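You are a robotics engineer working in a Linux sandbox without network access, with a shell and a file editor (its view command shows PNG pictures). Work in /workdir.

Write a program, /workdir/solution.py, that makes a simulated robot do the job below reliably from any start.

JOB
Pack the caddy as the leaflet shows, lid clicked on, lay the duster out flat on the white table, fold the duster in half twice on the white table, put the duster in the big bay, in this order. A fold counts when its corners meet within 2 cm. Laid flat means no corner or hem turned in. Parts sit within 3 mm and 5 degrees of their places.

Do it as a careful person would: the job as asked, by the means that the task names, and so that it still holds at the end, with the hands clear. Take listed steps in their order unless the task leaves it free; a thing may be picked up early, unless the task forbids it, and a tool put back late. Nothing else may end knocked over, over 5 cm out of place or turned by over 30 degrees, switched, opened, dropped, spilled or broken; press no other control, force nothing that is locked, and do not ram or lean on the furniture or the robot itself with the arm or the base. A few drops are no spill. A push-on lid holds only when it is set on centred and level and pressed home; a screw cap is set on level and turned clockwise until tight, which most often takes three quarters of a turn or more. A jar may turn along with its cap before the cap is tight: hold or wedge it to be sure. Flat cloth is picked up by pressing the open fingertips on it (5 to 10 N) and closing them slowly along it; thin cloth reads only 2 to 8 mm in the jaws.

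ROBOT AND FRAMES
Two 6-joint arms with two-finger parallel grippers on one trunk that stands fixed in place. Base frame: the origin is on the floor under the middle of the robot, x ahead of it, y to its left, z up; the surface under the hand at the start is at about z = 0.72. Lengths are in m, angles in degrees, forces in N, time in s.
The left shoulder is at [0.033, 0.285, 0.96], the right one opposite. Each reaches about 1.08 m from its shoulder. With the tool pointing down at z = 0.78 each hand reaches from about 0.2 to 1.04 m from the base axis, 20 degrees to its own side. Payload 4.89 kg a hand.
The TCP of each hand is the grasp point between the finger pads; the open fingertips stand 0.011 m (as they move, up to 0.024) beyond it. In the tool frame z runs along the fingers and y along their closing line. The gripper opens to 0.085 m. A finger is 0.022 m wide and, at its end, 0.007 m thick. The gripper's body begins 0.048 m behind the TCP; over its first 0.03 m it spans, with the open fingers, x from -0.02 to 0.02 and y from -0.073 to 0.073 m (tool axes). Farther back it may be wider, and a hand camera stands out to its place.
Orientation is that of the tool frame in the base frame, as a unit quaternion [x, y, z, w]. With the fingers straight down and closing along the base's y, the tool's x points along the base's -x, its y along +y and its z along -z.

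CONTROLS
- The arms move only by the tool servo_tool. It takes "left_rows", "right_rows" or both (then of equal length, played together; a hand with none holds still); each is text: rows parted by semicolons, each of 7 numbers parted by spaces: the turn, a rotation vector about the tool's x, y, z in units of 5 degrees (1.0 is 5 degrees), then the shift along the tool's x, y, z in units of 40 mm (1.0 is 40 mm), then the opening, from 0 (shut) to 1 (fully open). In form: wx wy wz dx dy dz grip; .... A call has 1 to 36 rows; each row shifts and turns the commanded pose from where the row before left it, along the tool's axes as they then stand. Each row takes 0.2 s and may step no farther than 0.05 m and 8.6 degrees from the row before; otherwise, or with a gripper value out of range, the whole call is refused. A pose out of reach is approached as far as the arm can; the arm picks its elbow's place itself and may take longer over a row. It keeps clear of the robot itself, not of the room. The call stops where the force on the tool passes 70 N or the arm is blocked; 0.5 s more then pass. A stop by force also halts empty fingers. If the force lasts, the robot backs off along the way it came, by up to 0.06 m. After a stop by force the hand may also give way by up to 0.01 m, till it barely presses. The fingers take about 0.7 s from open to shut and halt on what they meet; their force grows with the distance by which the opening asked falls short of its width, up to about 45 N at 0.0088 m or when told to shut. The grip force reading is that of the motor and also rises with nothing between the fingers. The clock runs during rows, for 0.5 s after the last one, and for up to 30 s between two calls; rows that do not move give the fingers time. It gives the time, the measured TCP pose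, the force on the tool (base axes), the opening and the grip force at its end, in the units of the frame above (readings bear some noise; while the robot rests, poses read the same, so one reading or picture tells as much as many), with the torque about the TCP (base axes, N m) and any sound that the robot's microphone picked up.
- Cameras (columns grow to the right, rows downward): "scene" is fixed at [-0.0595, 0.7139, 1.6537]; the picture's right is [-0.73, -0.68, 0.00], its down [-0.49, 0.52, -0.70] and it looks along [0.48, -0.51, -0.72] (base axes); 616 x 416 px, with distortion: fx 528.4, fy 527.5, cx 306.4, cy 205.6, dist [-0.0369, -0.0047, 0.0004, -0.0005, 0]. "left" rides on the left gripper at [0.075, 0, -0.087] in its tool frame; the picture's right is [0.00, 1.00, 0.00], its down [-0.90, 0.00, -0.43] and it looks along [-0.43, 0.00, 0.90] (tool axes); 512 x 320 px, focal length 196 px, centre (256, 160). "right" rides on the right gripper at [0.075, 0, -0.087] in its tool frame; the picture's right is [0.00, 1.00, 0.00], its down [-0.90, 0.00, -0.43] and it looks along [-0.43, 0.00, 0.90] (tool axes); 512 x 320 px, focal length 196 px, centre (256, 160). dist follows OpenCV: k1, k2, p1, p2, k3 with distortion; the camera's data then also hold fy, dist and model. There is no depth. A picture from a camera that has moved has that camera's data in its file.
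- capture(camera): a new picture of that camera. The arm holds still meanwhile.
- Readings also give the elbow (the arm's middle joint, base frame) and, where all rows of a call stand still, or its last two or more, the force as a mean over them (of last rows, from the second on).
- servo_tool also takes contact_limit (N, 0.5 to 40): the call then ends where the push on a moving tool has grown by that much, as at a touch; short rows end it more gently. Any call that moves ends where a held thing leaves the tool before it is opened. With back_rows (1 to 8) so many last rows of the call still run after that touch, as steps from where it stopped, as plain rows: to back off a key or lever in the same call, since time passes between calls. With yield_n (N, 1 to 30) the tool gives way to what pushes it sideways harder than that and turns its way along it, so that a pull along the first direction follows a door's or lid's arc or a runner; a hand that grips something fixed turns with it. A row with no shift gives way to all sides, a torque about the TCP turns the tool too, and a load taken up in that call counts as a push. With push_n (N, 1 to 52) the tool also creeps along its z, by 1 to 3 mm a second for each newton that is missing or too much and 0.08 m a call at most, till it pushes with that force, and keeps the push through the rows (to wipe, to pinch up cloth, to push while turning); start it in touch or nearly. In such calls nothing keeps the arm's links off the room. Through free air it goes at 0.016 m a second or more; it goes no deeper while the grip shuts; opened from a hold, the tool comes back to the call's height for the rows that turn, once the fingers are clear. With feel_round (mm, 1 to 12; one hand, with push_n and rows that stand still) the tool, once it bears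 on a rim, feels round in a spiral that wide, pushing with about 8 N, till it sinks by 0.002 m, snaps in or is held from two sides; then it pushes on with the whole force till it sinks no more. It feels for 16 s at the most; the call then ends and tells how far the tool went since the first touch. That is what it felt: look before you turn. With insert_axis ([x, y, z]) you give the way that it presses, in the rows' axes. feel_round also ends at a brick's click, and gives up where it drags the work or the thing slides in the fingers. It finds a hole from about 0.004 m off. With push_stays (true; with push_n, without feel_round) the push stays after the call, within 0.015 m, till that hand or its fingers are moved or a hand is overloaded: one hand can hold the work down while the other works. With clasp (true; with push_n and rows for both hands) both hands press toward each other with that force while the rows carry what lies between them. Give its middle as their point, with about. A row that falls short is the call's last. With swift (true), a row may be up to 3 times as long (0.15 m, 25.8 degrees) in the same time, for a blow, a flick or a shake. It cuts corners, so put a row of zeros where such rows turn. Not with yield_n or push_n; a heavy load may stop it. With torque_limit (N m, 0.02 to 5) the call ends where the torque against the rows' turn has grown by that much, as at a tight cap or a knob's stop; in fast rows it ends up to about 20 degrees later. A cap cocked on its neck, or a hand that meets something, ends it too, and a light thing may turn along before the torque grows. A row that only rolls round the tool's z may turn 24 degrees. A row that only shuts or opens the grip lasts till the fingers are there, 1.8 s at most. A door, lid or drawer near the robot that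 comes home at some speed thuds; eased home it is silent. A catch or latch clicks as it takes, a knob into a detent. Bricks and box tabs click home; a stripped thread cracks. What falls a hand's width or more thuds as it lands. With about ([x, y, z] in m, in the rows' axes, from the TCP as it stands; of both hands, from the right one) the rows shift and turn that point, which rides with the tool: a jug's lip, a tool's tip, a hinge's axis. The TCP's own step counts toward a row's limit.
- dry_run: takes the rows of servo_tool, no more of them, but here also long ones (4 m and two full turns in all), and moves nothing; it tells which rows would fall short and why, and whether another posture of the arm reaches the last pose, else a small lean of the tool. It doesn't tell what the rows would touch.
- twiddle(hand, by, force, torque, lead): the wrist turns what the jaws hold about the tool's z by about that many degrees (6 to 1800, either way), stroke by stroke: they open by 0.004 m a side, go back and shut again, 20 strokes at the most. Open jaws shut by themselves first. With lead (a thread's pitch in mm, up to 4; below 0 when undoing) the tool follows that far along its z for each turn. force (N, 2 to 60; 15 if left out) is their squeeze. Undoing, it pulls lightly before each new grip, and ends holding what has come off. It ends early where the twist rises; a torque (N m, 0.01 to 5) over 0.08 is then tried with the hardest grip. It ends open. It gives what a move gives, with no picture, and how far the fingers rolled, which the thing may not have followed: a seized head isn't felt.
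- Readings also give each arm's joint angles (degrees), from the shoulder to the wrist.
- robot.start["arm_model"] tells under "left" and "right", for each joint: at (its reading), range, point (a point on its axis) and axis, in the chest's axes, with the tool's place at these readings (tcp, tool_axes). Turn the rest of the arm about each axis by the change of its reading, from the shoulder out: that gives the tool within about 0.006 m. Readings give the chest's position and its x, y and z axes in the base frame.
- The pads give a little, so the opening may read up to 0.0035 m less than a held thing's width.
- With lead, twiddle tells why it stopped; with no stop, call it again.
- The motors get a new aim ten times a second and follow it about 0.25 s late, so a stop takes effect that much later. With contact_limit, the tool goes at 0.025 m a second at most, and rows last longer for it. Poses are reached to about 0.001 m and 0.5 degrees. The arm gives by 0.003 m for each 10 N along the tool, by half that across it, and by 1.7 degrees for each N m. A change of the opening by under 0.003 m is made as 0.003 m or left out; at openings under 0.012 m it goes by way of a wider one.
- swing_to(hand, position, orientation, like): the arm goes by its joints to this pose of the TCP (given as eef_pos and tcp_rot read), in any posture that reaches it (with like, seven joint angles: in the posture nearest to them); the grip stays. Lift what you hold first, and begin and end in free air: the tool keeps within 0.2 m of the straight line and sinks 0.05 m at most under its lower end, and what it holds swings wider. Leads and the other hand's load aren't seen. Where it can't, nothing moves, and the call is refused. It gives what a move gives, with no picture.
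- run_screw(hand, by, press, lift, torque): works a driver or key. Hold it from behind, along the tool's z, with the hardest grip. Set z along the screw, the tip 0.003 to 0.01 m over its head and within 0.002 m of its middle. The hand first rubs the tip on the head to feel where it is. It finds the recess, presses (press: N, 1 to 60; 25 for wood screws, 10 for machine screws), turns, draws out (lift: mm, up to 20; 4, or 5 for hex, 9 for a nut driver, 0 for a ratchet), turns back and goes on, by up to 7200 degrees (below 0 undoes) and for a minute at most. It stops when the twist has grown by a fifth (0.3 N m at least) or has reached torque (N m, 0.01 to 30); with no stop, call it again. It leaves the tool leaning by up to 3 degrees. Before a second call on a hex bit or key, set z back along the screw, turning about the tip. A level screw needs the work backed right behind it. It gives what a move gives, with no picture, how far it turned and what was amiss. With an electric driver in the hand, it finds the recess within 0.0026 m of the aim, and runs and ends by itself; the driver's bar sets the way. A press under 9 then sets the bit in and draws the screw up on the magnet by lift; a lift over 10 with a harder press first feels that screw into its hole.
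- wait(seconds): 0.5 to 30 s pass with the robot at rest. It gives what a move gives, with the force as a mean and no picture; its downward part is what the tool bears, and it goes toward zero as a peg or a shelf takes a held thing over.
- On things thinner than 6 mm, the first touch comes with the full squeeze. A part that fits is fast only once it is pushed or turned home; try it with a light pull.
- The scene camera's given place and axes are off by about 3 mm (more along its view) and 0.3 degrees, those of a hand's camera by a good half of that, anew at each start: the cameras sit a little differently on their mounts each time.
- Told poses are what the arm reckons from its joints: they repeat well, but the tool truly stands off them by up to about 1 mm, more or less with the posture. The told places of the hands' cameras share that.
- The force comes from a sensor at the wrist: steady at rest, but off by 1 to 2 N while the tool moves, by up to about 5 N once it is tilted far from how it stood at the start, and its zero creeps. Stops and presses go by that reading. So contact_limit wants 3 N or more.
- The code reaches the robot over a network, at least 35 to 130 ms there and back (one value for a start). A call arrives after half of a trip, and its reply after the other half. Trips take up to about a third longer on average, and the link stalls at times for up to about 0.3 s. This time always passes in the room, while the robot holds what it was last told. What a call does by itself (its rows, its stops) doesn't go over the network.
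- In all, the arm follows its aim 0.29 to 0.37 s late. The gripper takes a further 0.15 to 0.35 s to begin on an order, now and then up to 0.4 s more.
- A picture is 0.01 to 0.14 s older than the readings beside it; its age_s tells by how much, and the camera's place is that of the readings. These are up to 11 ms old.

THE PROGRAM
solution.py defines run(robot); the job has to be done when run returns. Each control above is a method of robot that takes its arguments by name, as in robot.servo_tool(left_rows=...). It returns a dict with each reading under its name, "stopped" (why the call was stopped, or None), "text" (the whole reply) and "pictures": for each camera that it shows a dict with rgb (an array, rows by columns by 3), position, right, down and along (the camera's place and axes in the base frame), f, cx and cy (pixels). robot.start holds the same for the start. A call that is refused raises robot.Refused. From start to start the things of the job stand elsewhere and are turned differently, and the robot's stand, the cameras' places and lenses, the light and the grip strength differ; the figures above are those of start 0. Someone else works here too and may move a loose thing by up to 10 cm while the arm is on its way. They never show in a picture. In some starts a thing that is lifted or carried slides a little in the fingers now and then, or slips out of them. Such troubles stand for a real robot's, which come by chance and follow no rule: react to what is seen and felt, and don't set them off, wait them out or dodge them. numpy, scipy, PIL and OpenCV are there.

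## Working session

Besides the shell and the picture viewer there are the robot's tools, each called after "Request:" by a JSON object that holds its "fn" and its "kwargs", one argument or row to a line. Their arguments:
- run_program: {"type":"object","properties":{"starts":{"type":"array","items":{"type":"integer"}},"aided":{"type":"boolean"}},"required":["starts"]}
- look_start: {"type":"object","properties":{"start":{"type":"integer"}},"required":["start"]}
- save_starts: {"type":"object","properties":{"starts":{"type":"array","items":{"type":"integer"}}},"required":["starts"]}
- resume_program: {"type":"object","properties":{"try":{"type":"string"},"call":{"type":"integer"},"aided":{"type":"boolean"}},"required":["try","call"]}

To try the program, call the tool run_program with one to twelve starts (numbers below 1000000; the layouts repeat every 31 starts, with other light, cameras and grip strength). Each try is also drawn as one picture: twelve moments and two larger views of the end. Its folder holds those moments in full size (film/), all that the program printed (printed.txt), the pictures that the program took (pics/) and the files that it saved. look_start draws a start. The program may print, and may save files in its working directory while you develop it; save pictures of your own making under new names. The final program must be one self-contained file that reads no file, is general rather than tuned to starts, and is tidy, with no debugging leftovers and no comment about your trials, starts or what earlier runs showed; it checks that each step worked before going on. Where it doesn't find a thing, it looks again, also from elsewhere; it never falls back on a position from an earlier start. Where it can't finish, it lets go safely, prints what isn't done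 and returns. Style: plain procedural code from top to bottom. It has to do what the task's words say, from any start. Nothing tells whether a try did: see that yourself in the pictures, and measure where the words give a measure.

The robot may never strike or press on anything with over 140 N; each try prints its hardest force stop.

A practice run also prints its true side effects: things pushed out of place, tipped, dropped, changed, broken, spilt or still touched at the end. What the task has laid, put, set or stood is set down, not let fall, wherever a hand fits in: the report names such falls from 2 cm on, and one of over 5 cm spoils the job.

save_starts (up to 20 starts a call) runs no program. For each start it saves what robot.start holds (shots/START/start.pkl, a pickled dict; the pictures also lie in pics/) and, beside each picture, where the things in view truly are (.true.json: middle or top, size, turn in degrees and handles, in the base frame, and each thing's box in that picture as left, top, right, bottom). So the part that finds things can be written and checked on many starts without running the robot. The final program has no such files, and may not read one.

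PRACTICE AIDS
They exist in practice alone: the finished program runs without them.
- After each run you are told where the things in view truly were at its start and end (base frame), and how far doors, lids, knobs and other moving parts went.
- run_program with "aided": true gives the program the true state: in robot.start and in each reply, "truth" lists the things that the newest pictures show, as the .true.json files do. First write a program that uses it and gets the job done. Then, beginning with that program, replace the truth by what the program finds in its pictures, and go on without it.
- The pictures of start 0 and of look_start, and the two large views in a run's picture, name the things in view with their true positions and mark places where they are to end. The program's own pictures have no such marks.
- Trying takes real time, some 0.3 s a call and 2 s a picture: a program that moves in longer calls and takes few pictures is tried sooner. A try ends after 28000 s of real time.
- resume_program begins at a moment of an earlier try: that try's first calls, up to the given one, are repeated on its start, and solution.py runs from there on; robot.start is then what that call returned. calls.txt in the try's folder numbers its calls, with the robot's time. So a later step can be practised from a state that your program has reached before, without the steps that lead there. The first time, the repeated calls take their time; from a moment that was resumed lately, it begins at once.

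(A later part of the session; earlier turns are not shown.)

```bash
cd /workdir; grep -n "TROUBLE the arm" -B16 runs/083_start525/log.txt | grep -v "^[0-9]*-   K \[\[[0-9, \[\]-]*$" | cut -c1-330; grep -n "70 N\|passed\|blocked" runs/083_start496/log.txt | cut -c1-400 | head
```

```text
776-   K [[341, -150, 713], [673, -153, 721], [679, -153, 722], [345, -152, 718]]
777-SHARE right 0.0705 0.0001 0.6645 [-0.6, -1.1, 6.8]
778-#459 845.2 shove<slide_over_edge<scoop_strip<fold_again {'push_n': 6, 'push_stays': True}  R2[0.4196 -0.2340 0.7377|0.1 0.6 0.0] F[1.5, 0.1, 5.0] w0.0705
779-   K [[339, -151, 712], [671, -153, 721], [676, -153, 722], [343, -153, 717]]
780-#460 846.3 shove<slide_over_edge   R2[0.4179 -0.2348 0.7863|0.1 0.5 0.0] F[-0.3, -0.5, -0.3] w0.0700
781-   K [[338, -151, 713], [670, -153, 721], [676, -153, 722], [343, -153, 718]]
782-#461 850.6 overhead<look_at_duster   L18[0.5577 0.3395 1.0799|-0.3 0.2 0.2] F[0.3, 0.3, 0.3] w0.0853 R18[0.5058 -0.2001 1.0317|-90.0 -0.3 -7.0] F[-0.5, -1.0, -0.3] w0.0853
783-#462 capture 110 right overhead<look_at_duster<measure_sheet [[0.338, -0.151, 0.713], [0.67, -0.153, 0.721], [0.676, -0.153, 0.722], [0.343, -0.153, 0.718]] 0.5 0.726
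784-#463 857.0 overhead<look_at_duster   L27[0.5578 0.3395 1.0799|0.2 -0.2 -0.1] F[0.3, 0.3, -0.2] w0.0853 R27[0.5072 -0.2704 1.0331|89.8 0.2 6.8] F[-0.3, 0.2, -0.2] w0.0853
785-#464 capture 111 right overhead<look_at_duster<measure_sheet [[0.338, -0.151, 0.713], [0.67, -0.153, 0.721], [0.676, -0.153, 0.722], [0.343, -0.153, 0.718]] 0.5 0.726
786-SHEET2 0.4965 [0.3287, 0.1626, 0.331, 0.1637] [0.0035, 0.0007, 0.0046, 0.0065] h [3.0, 4.0, 5.0, -10.0] true [-2.0, 1.0, 2.0, -2.0] [[-1.0, 161.0], [-3.0, 163.0], [1.0, 0.0], [-1.0, -2.0]]
787-OVER 0.331 0.0021 -0.3992
788-#465 863.8 scoop_strip<fold_again   R32[0.3406 -0.2001 0.8365|-89.8 29.9 0.3] F[0.4, -0.3, 0.7] w0.0700
789-   K [[338, -151, 713], [670, -153, 721], [676, -153, 722], [343, -153, 718]] right hand out of reach, approached as far as the arm can: row 29 (row 29: the arm would meet the robot's body; short by 0.042 m and 0.0 degrees)
790-#466 864.7 scoop_strip<fold_again   R5[0.3406 -0.2001 0.8364|-89.7 29.9 0.3] F[0.4, 0.0, 0.7] w0.0700
791-   K [[338, -151, 713], [670, -153, 721], [676, -153, 722], [343, -153, 718]] right hand out of reach, approached as far as the arm can: row 1 (row 1: the arm would meet the robot's body; short by 0.018 m and 0.0 degrees)
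792:TROUBLE the arm did not get where it was sent
--
1058-   K [[417, -135, 732], [746, -155, 721], [751, -160, 721], [419, -143, 721]]
1059-SHARE right 0.0705 0.0001 0.5885 [-0.8, -0.7, 5.8]
1060-#599 1109.7 shove<slide_over_edge<scoop_strip<fold_again {'push_n': 6, 'push_stays': True}  R7[0.4197 -0.2316 0.7375|-0.1 0.1 0.1] F[1.3, -0.9, 5.1] w0.0705
1061-   K [[341, -149, 727], [675, -149, 721], [680, -155, 721], [348, -159, 712]]
1062-#600 1110.8 shove<slide_over_edge   R2[0.4185 -0.2322 0.7845|-0.1 0.0 0.1] F[0.2, -1.0, -0.4] w0.0700
1063-   K [[341, -149, 727], [675, -149, 721], [680, -155, 721], [348, -159, 712]]
1064-#601 1115.1 overhead<look_at_duster   L18[0.5582 0.3401 1.0801|0.5 0.2 -0.2] F[0.2, 0.7, 0.5] w0.0853 R18[0.5038 -0.2030 1.0338|-89.8 -0.1 -6.7] F[0.1, -1.3, -0.4] w0.0853
1065-#602 capture 142 right overhead<look_at_duster<measure_sheet [[0.341, -0.149, 0.727], [0.675, -0.149, 0.721], [0.68, -0.155, 0.721], [0.348, -0.159, 0.712]] 0.52 0.736
1066-#603 1121.5 overhead<look_at_duster   L27[0.5580 0.3401 1.0801|-0.1 -0.5 -0.1] F[-0.4, 0.6, 0.9] w0.0853 R27[0.5085 -0.2698 1.0324|90.0 0.3 6.8] F[0.1, -0.8, -0.7] w0.0853
1067-#604 capture 143 right overhead<look_at_duster<measure_sheet [[0.341, -0.149, 0.727], [0.675, -0.149, 0.721], [0.68, -0.155, 0.721], [0.348, -0.159, 0.712]] 0.52 0.736
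1068-SHEET2 0.491 [0.3326, 0.1622, 0.3329, 0.1629] [0.0016, 0.0006, 0.0055, 0.0015] h [19.0, 5.0, 2.0, 6.0] true [-8.0, 1.0, 1.0, 7.0] [[4.0, 153.0], [3.0, 158.0], [-2.0, 2.0], [-3.0, 0.0]]
1069-OVER 0.3329 0.004 -0.1894
1070-#605 1128.3 scoop_strip<fold_again   R32[0.3412 -0.1991 0.8278|-90.3 29.8 -0.1] F[0.7, -1.0, 0.7] w0.0700
1071-   K [[341, -149, 727], [675, -149, 721], [680, -155, 721], [348, -159, 712]] right hand out of reach, approached as far as the arm can: row 29 (row 29: the arm would meet the robot's body; short by 0.036 m and 0.0 degrees)
1072-#606 1129.2 scoop_strip<fold_again   R5[0.3409 -0.1992 0.8278|-90.1 29.7 0.1] F[0.9, -1.2, 0.5] w0.0700
1073-   K [[341, -149, 727], [675, -149, 721], [680, -155, 721], [348, -159, 712]] right hand out of reach, approached as far as the arm can: row 1 (row 1: the arm would meet the robot's body; short by 0.017 m and 0.0 degrees)
1074:TROUBLE the arm did not get where it was sent
356:   K [[625, -81, 729], [623, -345, 721], [430, -438, 731], [307, -151, 721]] stopped in row 5 (right hand): the force on the tool passed its limit at 70 N (the readings are from after the stop); the commanded pose is now the measured one
1387:   K [[594, -206, 724], [447, -428, 721], [433, -137, 746], [441, -108, 722]] stopped in row 9 (right hand): the force on the tool passed its limit at 70 N (the readings are from after the stop); the commanded pose is now the measured one
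```

```bash
cd /workdir; for s in 522 523 500; do echo == $s; grep -E "^(SAY (edge|ready|under|scoop|hang|land|off|pat)|SCOOP 4|LEAN|CORNER)" runs/083_start$s/log.txt | head -14 | cut -c1-140; done; for s in 519 521 525; do echo == $s; awk '/^SPOT/{exit} {print}' runs/083_start$s/log.txt | grep -vE "^#|^   K" | cut -c1-150 | head -40; done
```

```text
== 522
SAY land   (668 -72 25) (664 -71 25) (669 -72 1) (659 -74 11) top 0.751 spread 25 584.8
CORNER 135.6534 [-0.1355, 0.0611] [0.6737, -0.0695] [0.668, -0.0703, 0.7265]
SAY edge   (336 -100 6) (340 -103 14) (341 -102 -1) (346 -107 5) top 0.735 spread 15 641.6
CORNER -4.5113 [-0.0054, 0.0023] [0.3374, -0.1023] [0.3408, -0.103, 0.726]
SAY edge   (332 -88 5) (336 -91 13) (337 -90 -4) (341 -96 4) top 0.735 spread 17 675.4
CORNER -0.0062 [-0.002, -0.0001] [0.3337, -0.0908] [0.3365, -0.0912, 0.7245]
SAY ready  (332 -88 5) (336 -91 13) (337 -90 -4) (341 -96 4) top 0.735 spread 17 701.5
SAY under  (343 -87 30) (348 -90 34) (346 -90 21) (348 -96 22) top 0.754 spread 13 704.0
SCOOP 4 0.0032
SAY scoop  (339 -88 34) (340 -92 35) (345 -90 24) (344 -95 26) top 0.755 spread 12 708.5
SAY hang   (708 151 295) (705 147 295) (707 151 283) (704 147 286) top 1.015 spread 13 716.5
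LEAN -40.0
SAY land   (524 331 47) (519 329 50) (527 326 39) (523 324 41) top 0.77 spread 14 723.3
SAY off    (511 343 15) (512 340 21) (516 340 7) (514 336 12) top 0.741 spread 15 727.5
== 523
SAY land   (722 -94 1) (712 -102 29) (723 -96 22) (721 -95 2) top 0.749 spread 31 628.6
CORNER 137.2194 [-0.1398, 0.0329] [0.7291, -0.095] [0.7235, -0.0945, 0.7232]
SAY edge   (388 -157 -1) (390 -153 8) (384 -154 0) (390 -157 0) top 0.735 spread 10 684.4
CORNER -4.5135 [-0.0041, 0.002] [0.3875, -0.1524] [0.388, -0.1552, 0.7217]
SAY ready  (388 -157 -1) (390 -153 8) (384 -154 0) (390 -157 0) top 0.735 spread 10 716.3
SAY under  (397 -156 21) (397 -153 26) (395 -153 26) (397 -156 23) top 0.746 spread 6 718.8
SCOOP 4 0.0032
SAY scoop  (397 -156 24) (394 -153 32) (394 -153 31) (396 -156 27) top 0.752 spread 9 723.4
SAY hang   (753 95 281) (755 95 288) (756 97 288) (754 95 284) top 1.008 spread 8 731.6
LEAN -40.0
SAY land   (576 275 38) (574 279 45) (575 280 45) (575 276 40) top 0.765 spread 9 738.4
SAY off    (565 285 7) (565 287 14) (563 291 9) (563 288 8) top 0.742 spread 7 742.8
SAY pat    (560 292 7) (550 300 58) (549 299 7) (558 294 8) top 0.781 spread 53 751.5
SAY land   (695 -97 29) (722 -104 8) (718 -91 2) (719 -94 1) top 0.749 spread 37 1363.5
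== 500
SAY land   (725 15 27) (705 9 35) (734 19 1) (724 21 1) top 0.755 spread 46 700.0
CORNER 138.0542 [-0.0512, 0.0664] [0.7402, 0.0218] [0.731, 0.0173, 0.7273]
SAY edge   (491 2 12) (497 -4 15) (492 -4 0) (497 -12 0) top 0.735 spread 19 743.0
CORNER -4.7835 [-0.0049, 0.0031] [0.4876, -0.0037] [0.4942, -0.0045, 0.7268]
SAY ready  (491 2 12) (497 -4 15) (492 -4 0) (497 -12 0) top 0.735 spread 19 771.0
SAY under  (499 2 25) (502 -4 25) (497 -4 18) (499 -9 19) top 0.745 spread 13 773.5
SCOOP 4 0.0032
SAY scoop  (494 2 27) (495 -4 27) (497 -3 21) (496 -9 22) top 0.747 spread 12 777.8
SAY hang   (860 252 284) (857 248 283) (858 251 278) (854 247 280) top 1.004 spread 9 785.9
LEAN -40.0
SAY land   (677 431 45) (677 425 41) (680 425 36) (676 422 37) top 0.765 spread 12 792.5
SAY off    (669 439 21) (671 433 21) (670 435 7) (666 430 8) top 0.741 spread 16 796.7
SAY pat    (657 456 15) (656 450 20) (661 450 7) (656 446 7) top 0.74 spread 14 805.6
SAY land   (730 20 1) (734 8 18) (717 18 29) (731 18 1) top 0.751 spread 31 1214.0
== 519
FIND caddy [0.708, 0.31, 0.0] [0.7084, 0.3117, -0.0919] 0.9969
FIND holder [0.8084, 0.1397, -10.0] [0.81, 0.1421, -9.3049] 0.9766
FIND cork [0.8384, 0.0617, -60.0] [0.841, 0.0611, -63.0716] 1.0
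FIND tin [0.6004, 0.0557, 0.0] [0.6007, 0.0566, -13.0528] 1.0
FIND lid [0.7584, 0.0657, 0.0] [0.7586, 0.0652, -0.6057] 0.9247
MOUNT [-0.0014, -0.0002, 0.0013, -0.1629, 0.0347, 0.0326] 0.9789 [0.7089, 0.3095, -0.1517]
LIE tin [0.592, 0.3707, 0.7496] [0.0803, 0.2718, 0.959] 0.3188 [0.593, 0.37, 0.75] 19
CADDY [0.0001, 0.0002, 0.0193] 1.0
BRING tin 16.4661 -0.36 [0.592, 0.3707, 0.7569, 0.0, 0.0, 0.0] 0.0586 [0.0, 0.0]
LIE tin [0.589, 0.103, 0.7367] [0.0059, 0.0064, 1.0] 0.4872 [0.588, 0.103, 0.736] 0
CADDY [0.0008, 0.001, 0.0687] 1.0
HELD tin [0.0001, -0.0002] -0.0002 1.0
CADDY [-0.0009, -0.0011, -0.0168] 0.9947
DEPTH tin [-0.0002, -0.0006, -0.0004]
DEPTH tin [-0.0002, -0.0006, -0.0004]
CADDY [0.0001, 0.0002, -0.0593] 0.9973
SITS tin [-0.001, -0.0007, 16.175] 1.0
HELD lid [0.0002, 0.0004] -0.0 1.0
CADDY [0.0003, -0.0001, -0.0061] 0.9945
DEPTH lid [0.0, 0.0001, 0.0055]
DEPTH lid [0.0013, -0.0003, -0.0001]
CADDY [0.0, 0.0002, -0.0402] 0.9947
SITS lid [0.0009, -0.0001, 0.1941] 0.9697
CADDY [0.0002, -0.0, -0.0075] 1.0
DEPTH cork [0.0001, 0.0003, 0.0103]
DEPTH cork [0.001, -0.0005, 0.0003]
CADDY [0.0011, -0.0004, -0.3307] 1.0
SITS cork [2015.0, 1670.0, 1149.0, 1003.0, 1068.0, 1676.0, 1447.0, 1372.0, 1479.0]
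PROUD -0.0005
FIND holder [0.81, 0.1401, -10.0] [0.8114, 0.1409, -9.3531] 0.8411
SLIM brush [-0.0004, -0.0002, 1.8688] 1.0
CADDY [0.0, -0.0, 0.0823] 1.0
DEPTH brush [-0.0001, 0.0003, 0.0012]
DEPTH brush [-0.0001, 0.0003, 0.0012]
CADDY [0.0004, -0.0007, -0.1809] 0.9897
SITS brush [-0.0032, 0.0001, 0.055] 0.5
SLIM stick [0.0004, -0.0003, -1.754] 0.9464
CADDY [-0.0007, 0.0006, 0.1286] 0.9471
DEPTH stick [0.0008, -0.0, 0.0131]
DEPTH stick [0.0007, -0.0006, 0.0014]
== 521
FIND caddy [0.56, 0.358, 0.0] [0.5604, 0.3597, -0.0302] 0.994
FIND holder [0.7264, 0.1557, 10.0] [0.7275, 0.1568, 6.8343] 0.9892
FIND cork [0.4384, 0.1717, -30.0] [0.4382, 0.1721, -33.9548] 1.0
FIND tin [0.5164, 0.1597, 0.0] [0.5175, 0.1605, -11.6955] 1.0
FIND lid [0.4124, 0.0377, 0.0] [0.4115, 0.0362, 0.4119] 1.0
MOUNT [-0.0001, -0.0012, -0.0002, -0.0397, 0.1948, 0.0897] 0.994 [0.5581, 0.3606, -0.2128]
HELD tin [0.0007, 0.0015] -0.0132 1.0
LIE tin [0.5851, 0.1304, 0.7375] [0.0401, 0.0002, 0.9992] 0.4896 [0.586, 0.129, 0.736] 0
CADDY [0.0004, 0.0013, 0.1838] 1.0
HELD tin [-0.0005, 0.0015] -0.0009 1.0
CADDY [-0.0005, -0.0008, -0.1311] 1.0
DEPTH tin [-0.0006, -0.0004, -0.0005]
DEPTH tin [-0.0006, -0.0004, -0.0005]
CADDY [0.0001, -0.0, -0.0327] 0.9973
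SITS tin [-0.0006, -0.0007, 15.5896] 1.0
HELD lid [-0.0005, 0.0001] 0.0 1.0
CADDY [0.0001, 0.0002, 0.0751] 1.0
DEPTH lid [0.0, -0.0003, 0.0003]
DEPTH lid [0.0, -0.0003, 0.0003]
CADDY [0.0001, -0.0005, -0.1227] 1.0
SITS lid [0.0001, -0.0003, -0.1223] 0.9545
FIND cork [0.4322, 0.1761, -30.0] [0.4368, 0.1736, -33.499] 0.8438
CADDY [0.0003, 0.0001, 0.0591] 0.9965
DEPTH cork [-0.0003, 0.0008, 0.0096]
DEPTH cork [0.0009, 0.0002, 0.0]
CADDY [0.0012, -0.0008, -0.3527] 0.9962
SITS cork [2181.0, 1772.0, 1357.0, 1178.0, 1232.0, 1762.0, 1354.0, 1356.0, 1546.0]
PROUD -0.0004
SLIM brush [-0.0006, 0.0001, 0.2547] 0.9375
CADDY [0.0003, -0.0002, -0.006] 1.0
DEPTH brush [-0.0001, -0.0001, 0.0134]
DEPTH brush [-0.0001, -0.0014, 0.0027]
CADDY [0.0003, -0.0015, -0.1521] 0.9795
SITS brush [0.0017, 0.0, -0.0383] 0.5833
SLIM stick [0.0, -0.0003, -2.2828] 1.0
CADDY [-0.0006, 0.0006, 0.0105] 1.0
DEPTH stick [0.0008, -0.0003, 0.0108]
DEPTH stick [0.0008, -0.0009, 0.0012]
CADDY [-0.0006, 0.0006, -0.1711] 1.0
SITS stick [0.0001, -0.0002, 0.9343] 0.8333
== 525
FIND caddy [0.56, 0.254, 0.0] [0.5605, 0.2553, -0.1638] 0.7953
FIND holder [0.6905, 0.0173, 20.0] [0.6925, 0.016, 25.8315] 0.92
FIND cork [0.5725, 0.0893, 10.0] [0.576, 0.0903, 13.1886] 0.9254
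FIND tin [0.4225, -0.0007, 0.0] [0.4232, -0.0006, 38.4874] 1.0
FIND lid [0.4825, 0.0973, 0.0] [0.4837, 0.0981, 27.3807] 1.0
MOUNT [0.0005, -0.0005, -0.0044, -0.0383, 0.0789, 0.0502] 0.9789 [0.5584, 0.259, -0.0742]
HELD tin [0.0012, -0.0002] -0.0142 1.0
LIE tin [0.4366, -0.0467, 0.7368] [0.011, -0.0026, 0.9999] 0.5902 [0.436, -0.046, 0.736] 0
CADDY [0.0007, 0.0022, -0.2702] 0.9958
LIE tin [0.4371, 0.0723, 0.7377] [0.0055, -0.0219, 0.9997] 0.5601 [0.437, 0.072, 0.736] 0
CADDY [-0.0001, 0.0007, -0.0021] 0.9967
HELD tin [0.0011, -0.0005] -0.0011 1.0
CADDY [0.0003, -0.0008, -0.153] 0.9915
DEPTH tin [0.0009, -0.0003, -0.0008]
DEPTH tin [0.0009, -0.0003, -0.0008]
CADDY [-0.0, 0.0002, -0.0626] 0.975
SITS tin [-0.0, -0.0006, 17.2569] 1.0
LIE lid [0.4928, 0.1016, 0.7262] [0.0087, 0.0223, 0.9997] 0.832 [0.492, 0.102, 0.725] 0
LETTERS [0.5125, 0.5042, 0.5208]
CADDY [-0.001, 0.0008, 0.1316] 0.9204
HELD lid [-0.0001, 0.0002] -0.0 1.0
CADDY [0.0011, -0.0012, -0.1335] 0.9398
DEPTH lid [-0.0002, -0.0004, -0.0002]
DEPTH lid [-0.0002, -0.0004, -0.0002]
CADDY [0.0001, 0.0002, 0.0549] 0.9692
SITS lid [-0.0, -0.0004, -11.636] 0.9848
CADDY [-0.0002, 0.0001, 0.0343] 0.964
DEPTH cork [0.0005, -0.0006, 0.0002]
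DEPTH cork [0.0005, -0.0006, 0.0002]
CADDY [0.0003, -0.0004, -0.0594] 0.936
SITS cork [1852.0, 1432.0, 1170.0, 1204.0, 1244.0, 1638.0, 1548.0, 1373.0, 1420.0]
PROUD -0.0006
SLIM brush [-0.0009, -0.0002, -17.96] 0.75
CADDY [0.0, -0.0, 0.0716] 0.9724
DEPTH brush [-0.0002, -0.0, 0.0112]
DEPTH brush [-0.0014, -0.001, 0.0003]
CADDY [0.0012, -0.0014, -0.0792] 0.9735
SITS brush [-0.0001, -0.0002, -0.0009] 0.6667
SLIM stick [-0.0002, -0.0004, -3.2432] 1.0
CADDY [-0.0007, 0.0004, -0.0018] 1.0
```

```bash
cd /workdir; grep -n "^EDGE" -B14 -m1 runs/083_start525/log.txt | grep -v "   K" | cut -c1-260;  grep -n " dry " runs/083_start525/log.txt | grep -v "every row" | cut -c1-300 | head -5; for d in runs/08[0123]_*; do s=$(grep -m1 "^SPOT" $d/log.txt | cut -d' ' -f3,4); l=$(grep -m1 "scoop_strip<fold_again " $d/log.txt | grep -o "R[0-9]*\[[^|]*|" | head -1); b=$(grep -m2 "scoop_corners<put_in_bay " $d/log.txt | grep -v "<scoop_corners" | grep -o "L[0-9]*\[[^|]*|" | tail -1); n=$(grep -c "meet the robot" $d/log.txt); echo "${d:5:3} ${d: -3} $s $l $b $n"; done | sort -k3 | awk '$3<"[0.63"'
```

```text
728-#434 789.5 shove<turn_to<fold_again<stow_duster {'push_n': 6, 'push_stays': True}  R9[0.5753 -0.2266 0.7375|1.1 0.0 -0.1] F[-2.0, -0.7, 6.1] w0.0705
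730-#435 794.0 shove<turn_to<fold_again<stow_duster {'push_n': 6, 'push_stays': True}  R19[0.5765 -0.2266 0.7375|-101.9 -0.0 -0.2] F[-0.2, -1.3, 5.1] w0.0705
732-#436 794.9 shove<turn_to<fold_again<stow_duster {'push_n': 6, 'push_stays': True}  R1[0.5760 -0.2265 0.7373|-101.9 0.1 -0.1] F[0.7, -1.0, 6.9] w0.0707
734-#437 796.2 shove<turn_to<fold_again<stow_duster {'push_n': 6, 'push_stays': True}  R3[0.5764 -0.2264 0.7373|-90.1 -0.1 -0.2] F[-0.7, -0.8, 6.9] w0.0705
736-#438 797.3 shove<turn_to   R2[0.5756 -0.2267 0.7845|-89.8 -0.1 -0.1] F[0.0, -0.6, -0.3] w0.0700
738-#439 800.4 feel_edge<fold_again   R12[0.3595 -0.1951 0.7399|-89.8 30.0 0.0] F[0.5, 0.2, 0.9] w0.0700
740-#440 803.0 feel_edge<fold_again<stow_duster {'contact_limit': 3}  R15[0.3812 -0.1941 0.7396|-90.3 29.9 -0.2] F[-0.9, -0.1, -0.5] w0.0705
742:EDGE -0.0039
080 319    0
083 496 [0.4698, -0.1985]   23
082 478 [0.5179, -0.1968] R7[0.3694 -0.1508 0.7379|  1
081 447 [0.5184, -0.2053] R7[0.3702 -0.1606 0.7376|  1
081 436 [0.5675, -0.1364] R7[0.4177 -0.1420 0.7373|  0
083 522 [0.5683, -0.1516] R7[0.4196 -0.1537 0.7371|  0
083 521 [0.5689, -0.0804] R7[0.4194 -0.0845 0.7379|  0
081 435 [0.5708, -0.1429] R7[0.4188 -0.1466 0.7377|  0
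082 474 [0.5709, -0.1442] R7[0.4189 -0.1469 0.7379|  0
083 507 [0.5713, -0.1246] R7[0.4200 -0.1256 0.7373|  0
082 475 [0.5725, -0.1432] R7[0.4191 -0.1460 0.7376|  0
083 525 [0.5759, -0.2252] R8[0.4194 -0.2326 0.7373|  4
083 523 [0.6195, -0.182] R7[0.4695 -0.1734 0.7378|  0
082 480 [0.621, -0.1318] R7[0.4703 -0.1335 0.7367|  0
082 479 [0.6249, -0.1874] R8[0.4705 -0.1935 0.7377|  0
```

```bash
cd /workdir; sed -n 349,357p runs/083_start496/log.txt | cut -c1-250; sed -n 1380,1388p runs/083_start496/log.txt | cut -c1-250; grep -n "^SAY off" -A16 -m1 runs/083_start523/log.txt | cut -c1-220;  grep -n "^SAY off" -A16 -m1 runs/083_start522/log.txt | cut -c1-220
```

```text
IRON [0.3313, -0.1498] [-0.2252, 0.9743] 0.0457
#213 dry every row is in reach
#214 390.0 with_either_hand<smooth_out   L11[0.4054 0.2863 1.0804|0.5 -0.3 -0.3] F[0.2, 0.1, 0.2] w0.0843 T[-0.03, 0.02, 0.01] R11[0.3490 -0.2238 0.8010|12.7 0.0 -0.3] F[1.6, 0.5, -0.3] w0.0843 T[-0.09, 0.23, 0.0]
   K [[625, -81, 729], [623, -345, 721], [429, -438, 730], [309, -152, 721]]
#215 391.8 stroke_flat<with_either_hand   R5[0.3479 -0.2191 0.7540|13.1 -0.8 4.8] F[1.4, 0.1, 0.0] w0.0136
   K [[625, -81, 729], [623, -345, 721], [429, -438, 730], [309, -152, 721]]
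#216 394.1 stroke_flat<with_either_hand<smooth_out<lay_out_flat {'push_n': 8, 'push_stays': True}  R5[0.3481 -0.2182 0.7462|13.1 -0.8 3.8] F[1.7, -0.3, 0.1] w0.0136 T[0.05, 0.18, 0.01]
   K [[625, -81, 729], [623, -345, 721], [430, -438, 731], [307, -151, 721]] stopped in row 5 (right hand): the force on the tool passed its limit at 70 N (the readings are from after the stop); the commanded pose is now the measured one
#217 398.2 stroke_flat<with_either_hand<smooth_out<lay_out_flat {'push_n': 8}  R15[0.3409 -0.1830 0.7312|12.9 0.3 -0.4] F[1.4, -3.8, 12.4] w0.0853 T[-0.46, 0.09, 0.03]
#737 1341.9 press_evenly<take_hold<lay_out_flat<stow_duster {'push_n': 12, 'push_stays': True}  R3[0.4445 -0.4316 0.7442|-32.5 -0.1 -0.3] F[3.6, 0.1, 4.3] w0.0329 T[-0.14, 0.36, 0.0]
   K [[594, -206, 723], [430, -453, 720], [433, -139, 746], [441, -108, 722]]
SHARE right 0.0329 -0.0003 1.2261 [1.3, 0.2, 5.6]
#738 1343.2 press_evenly<take_hold<lay_out_flat<stow_duster {'push_n': 12, 'push_stays': True}  R3[0.4453 -0.4306 0.7438|-32.5 -0.5 -1.3] F[1.6, 3.1, 12.8] w0.0329 T[0.07, 0.27, 0.0]
   K [[594, -206, 723], [430, -453, 720], [433, -139, 746], [441, -108, 722]]
SHARE right 0.0329 -0.0013 0.4357 [-0.7, 3.2, 14.1]
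#739 1350.9 in_turns<pinch<take_hold<lay_out_flat {'push_n': 12, 'push_stays': True}  R9[0.4559 -0.4163 0.7459|-32.4 -3.1 -5.2] F[3.4, 0.5, 0.0] w0.0025 T[-0.09, 0.4, -0.03]
   K [[594, -206, 724], [447, -428, 721], [433, -137, 746], [441, -108, 722]] stopped in row 9 (right hand): the force on the tool passed its limit at 70 N (the readings are from after the stop); the commanded pose is now the measured one
#740 1352.0 pinch<take_hold<lay_out_flat   R2[0.4547 -0.4179 0.7509|-32.4 0.6 -0.0] F[2.3, 0.9, -2.2] w0.0025 T[-0.13, 0.32, -0.02]
656:SAY off    (565 285 7) (565 287 14) (563 291 9) (563 288 8) top 0.742 spread 7 742.8
657-#367 745.7 stroke_flat<put_in_bay   L10[0.6053 0.2484 0.7622|44.2 -3.1 3.0] F[-0.8, 0.4, 1.2] w0.0132
658-   K [[565, 285, 727], [565, 287, 734], [563, 291, 729], [563, 288, 728]]
659-#368 747.5 stroke_flat<put_in_bay<stow_duster {'push_n': 8, 'push_stays': True}  L5[0.6045 0.2491 0.7563|44.2 -3.1 3.0] F[-0.6, 0.3, 0.6] w0.0132
660-   K [[565, 285, 727], [565, 287, 734], [563, 291, 729], [563, 288, 728]]
661-#369 750.3 stroke_flat<put_in_bay<stow_duster {'push_n': 8}  L8[0.5937 0.2619 0.7501|44.4 -1.1 1.2] F[0.2, -1.2, 8.3] w0.0467
662-   K [[560, 291, 726], [558, 297, 739], [557, 297, 729], [559, 293, 727]]
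663-#370 751.5 stroke_flat<put_in_bay   L2[0.5918 0.2621 0.7963|44.4 -1.3 1.4] F[-1.3, 0.8, -0.2] w0.0459
664-   K [[560, 292, 727], [550, 300, 778], [549, 299, 727], [558, 294, 728]]
665-#371 capture 96 left stroke_flat<put_in_bay<stow_duster [[0.56, 0.292, 0.727], [0.55, 0.3, 0.778], [0.549, 0.299, 0.727], [0.558, 0.294, 0.728]] 0.27 0.781
666-SAY pat    (560 292 7) (550 300 58) (549 299 7) (558 294 8) top 0.781 spread 53 751.5
667-#372 757.2 overhead<make_sure_of_bay   L23[0.6449 0.1931 0.9360|-90.2 -0.2 -2.1] F[-1.0, 1.0, 0.4] w0.0853 R23[0.4502 -0.5702 1.0798|-0.3 -0.3 0.1] F[0.3, 0.2, 1.8] w0.0853
668-#373 capture 97 left overhead<make_sure_of_bay<stow_duster [[0.56, 0.292, 0.727], [0.543, 0.293, 0.735], [0.547, 0.299, 0.727], [0.558, 0.294, 0.728]] 0.28 0.743
669-BAY [0.0119, 0.0001, 0.0047, 0.0171] [0.0079, 0.002, 0.0016, 0.0044] [0.0022, 0.0009, 0.0008, 0.0025] [0.1054, 0.1017]
670-ROUGH 0
671-MEET bay [3, 11, 12, 15, 17, 19] z[7, 15, 7, 8] 0.28 0.743
672-ROUGH 0
676:SAY off    (511 343 15) (512 340 21) (516 340 7) (514 336 12) top 0.741 spread 15 727.5
677-#377 730.5 stroke_flat<put_in_bay   L10[0.5533 0.2995 0.7620|45.1 -3.3 3.1] F[-0.3, -2.3, -0.1] w0.0132
678-   K [[511, 343, 735], [512, 340, 741], [516, 340, 727], [514, 336, 732]]
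679-#378 732.2 stroke_flat<put_in_bay<stow_duster {'push_n': 8, 'push_stays': True}  L5[0.5532 0.2996 0.7529|45.1 -2.5 2.9] F[-1.5, -3.2, 9.2] w0.0132
680-   K [[511, 343, 735], [512, 340, 741], [516, 340, 727], [514, 336, 732]]
681-#379 735.0 stroke_flat<put_in_bay<stow_duster {'push_n': 8}  L8[0.5421 0.3112 0.7501|45.0 -0.4 1.1] F[1.3, -4.4, 9.8] w0.0464
682-   K [[508, 348, 728], [509, 347, 741], [514, 343, 726], [511, 340, 727]]
683-#380 736.2 stroke_flat<put_in_bay   L2[0.5397 0.3118 0.7959|45.0 -0.8 1.4] F[0.0, -1.8, -0.9] w0.0456
684-   K [[492, 350, 727], [509, 345, 795], [513, 345, 727], [510, 341, 727]]
685-#381 capture 99 left stroke_flat<put_in_bay<stow_duster [[0.492, 0.35, 0.727], [0.509, 0.345, 0.796], [0.513, 0.345, 0.727], [0.51, 0.341, 0.727]] 0.27 0.796
686-SAY pat    (492 350 7) (509 345 76) (513 345 7) (510 341 7) top 0.796 spread 71 736.2
687-#382 741.7 overhead<make_sure_of_bay   L23[0.5949 0.2451 0.9361|-89.6 0.1 -2.2] F[-0.6, -1.6, -0.7] w0.0853 R23[0.4503 -0.5694 1.0807|-0.1 0.0 0.0] F[0.4, -0.6, 0.3] w0.0853
688-#383 capture 100 left overhead<make_sure_of_bay<stow_duster [[0.486, 0.35, 0.727], [0.486, 0.345, 0.736], [0.513, 0.345, 0.727], [0.51, 0.342, 0.727]] 0.28 0.744
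689-BAY [0.0093, 0.003, 0.0107, 0.0291] [0.0073, 0.0016, 0.0019, 0.0297] [0.0022, 0.0012, 0.0049, 0.0015] [0.1102, 0.1018]
690-ROUGH 142
691-MEET bay [4, 10, 25, 26, 27, 28] z[7, 16, 7, 7] 0.28 0.744
692-TROUBLE the duster does not lie neatly in the bay
```

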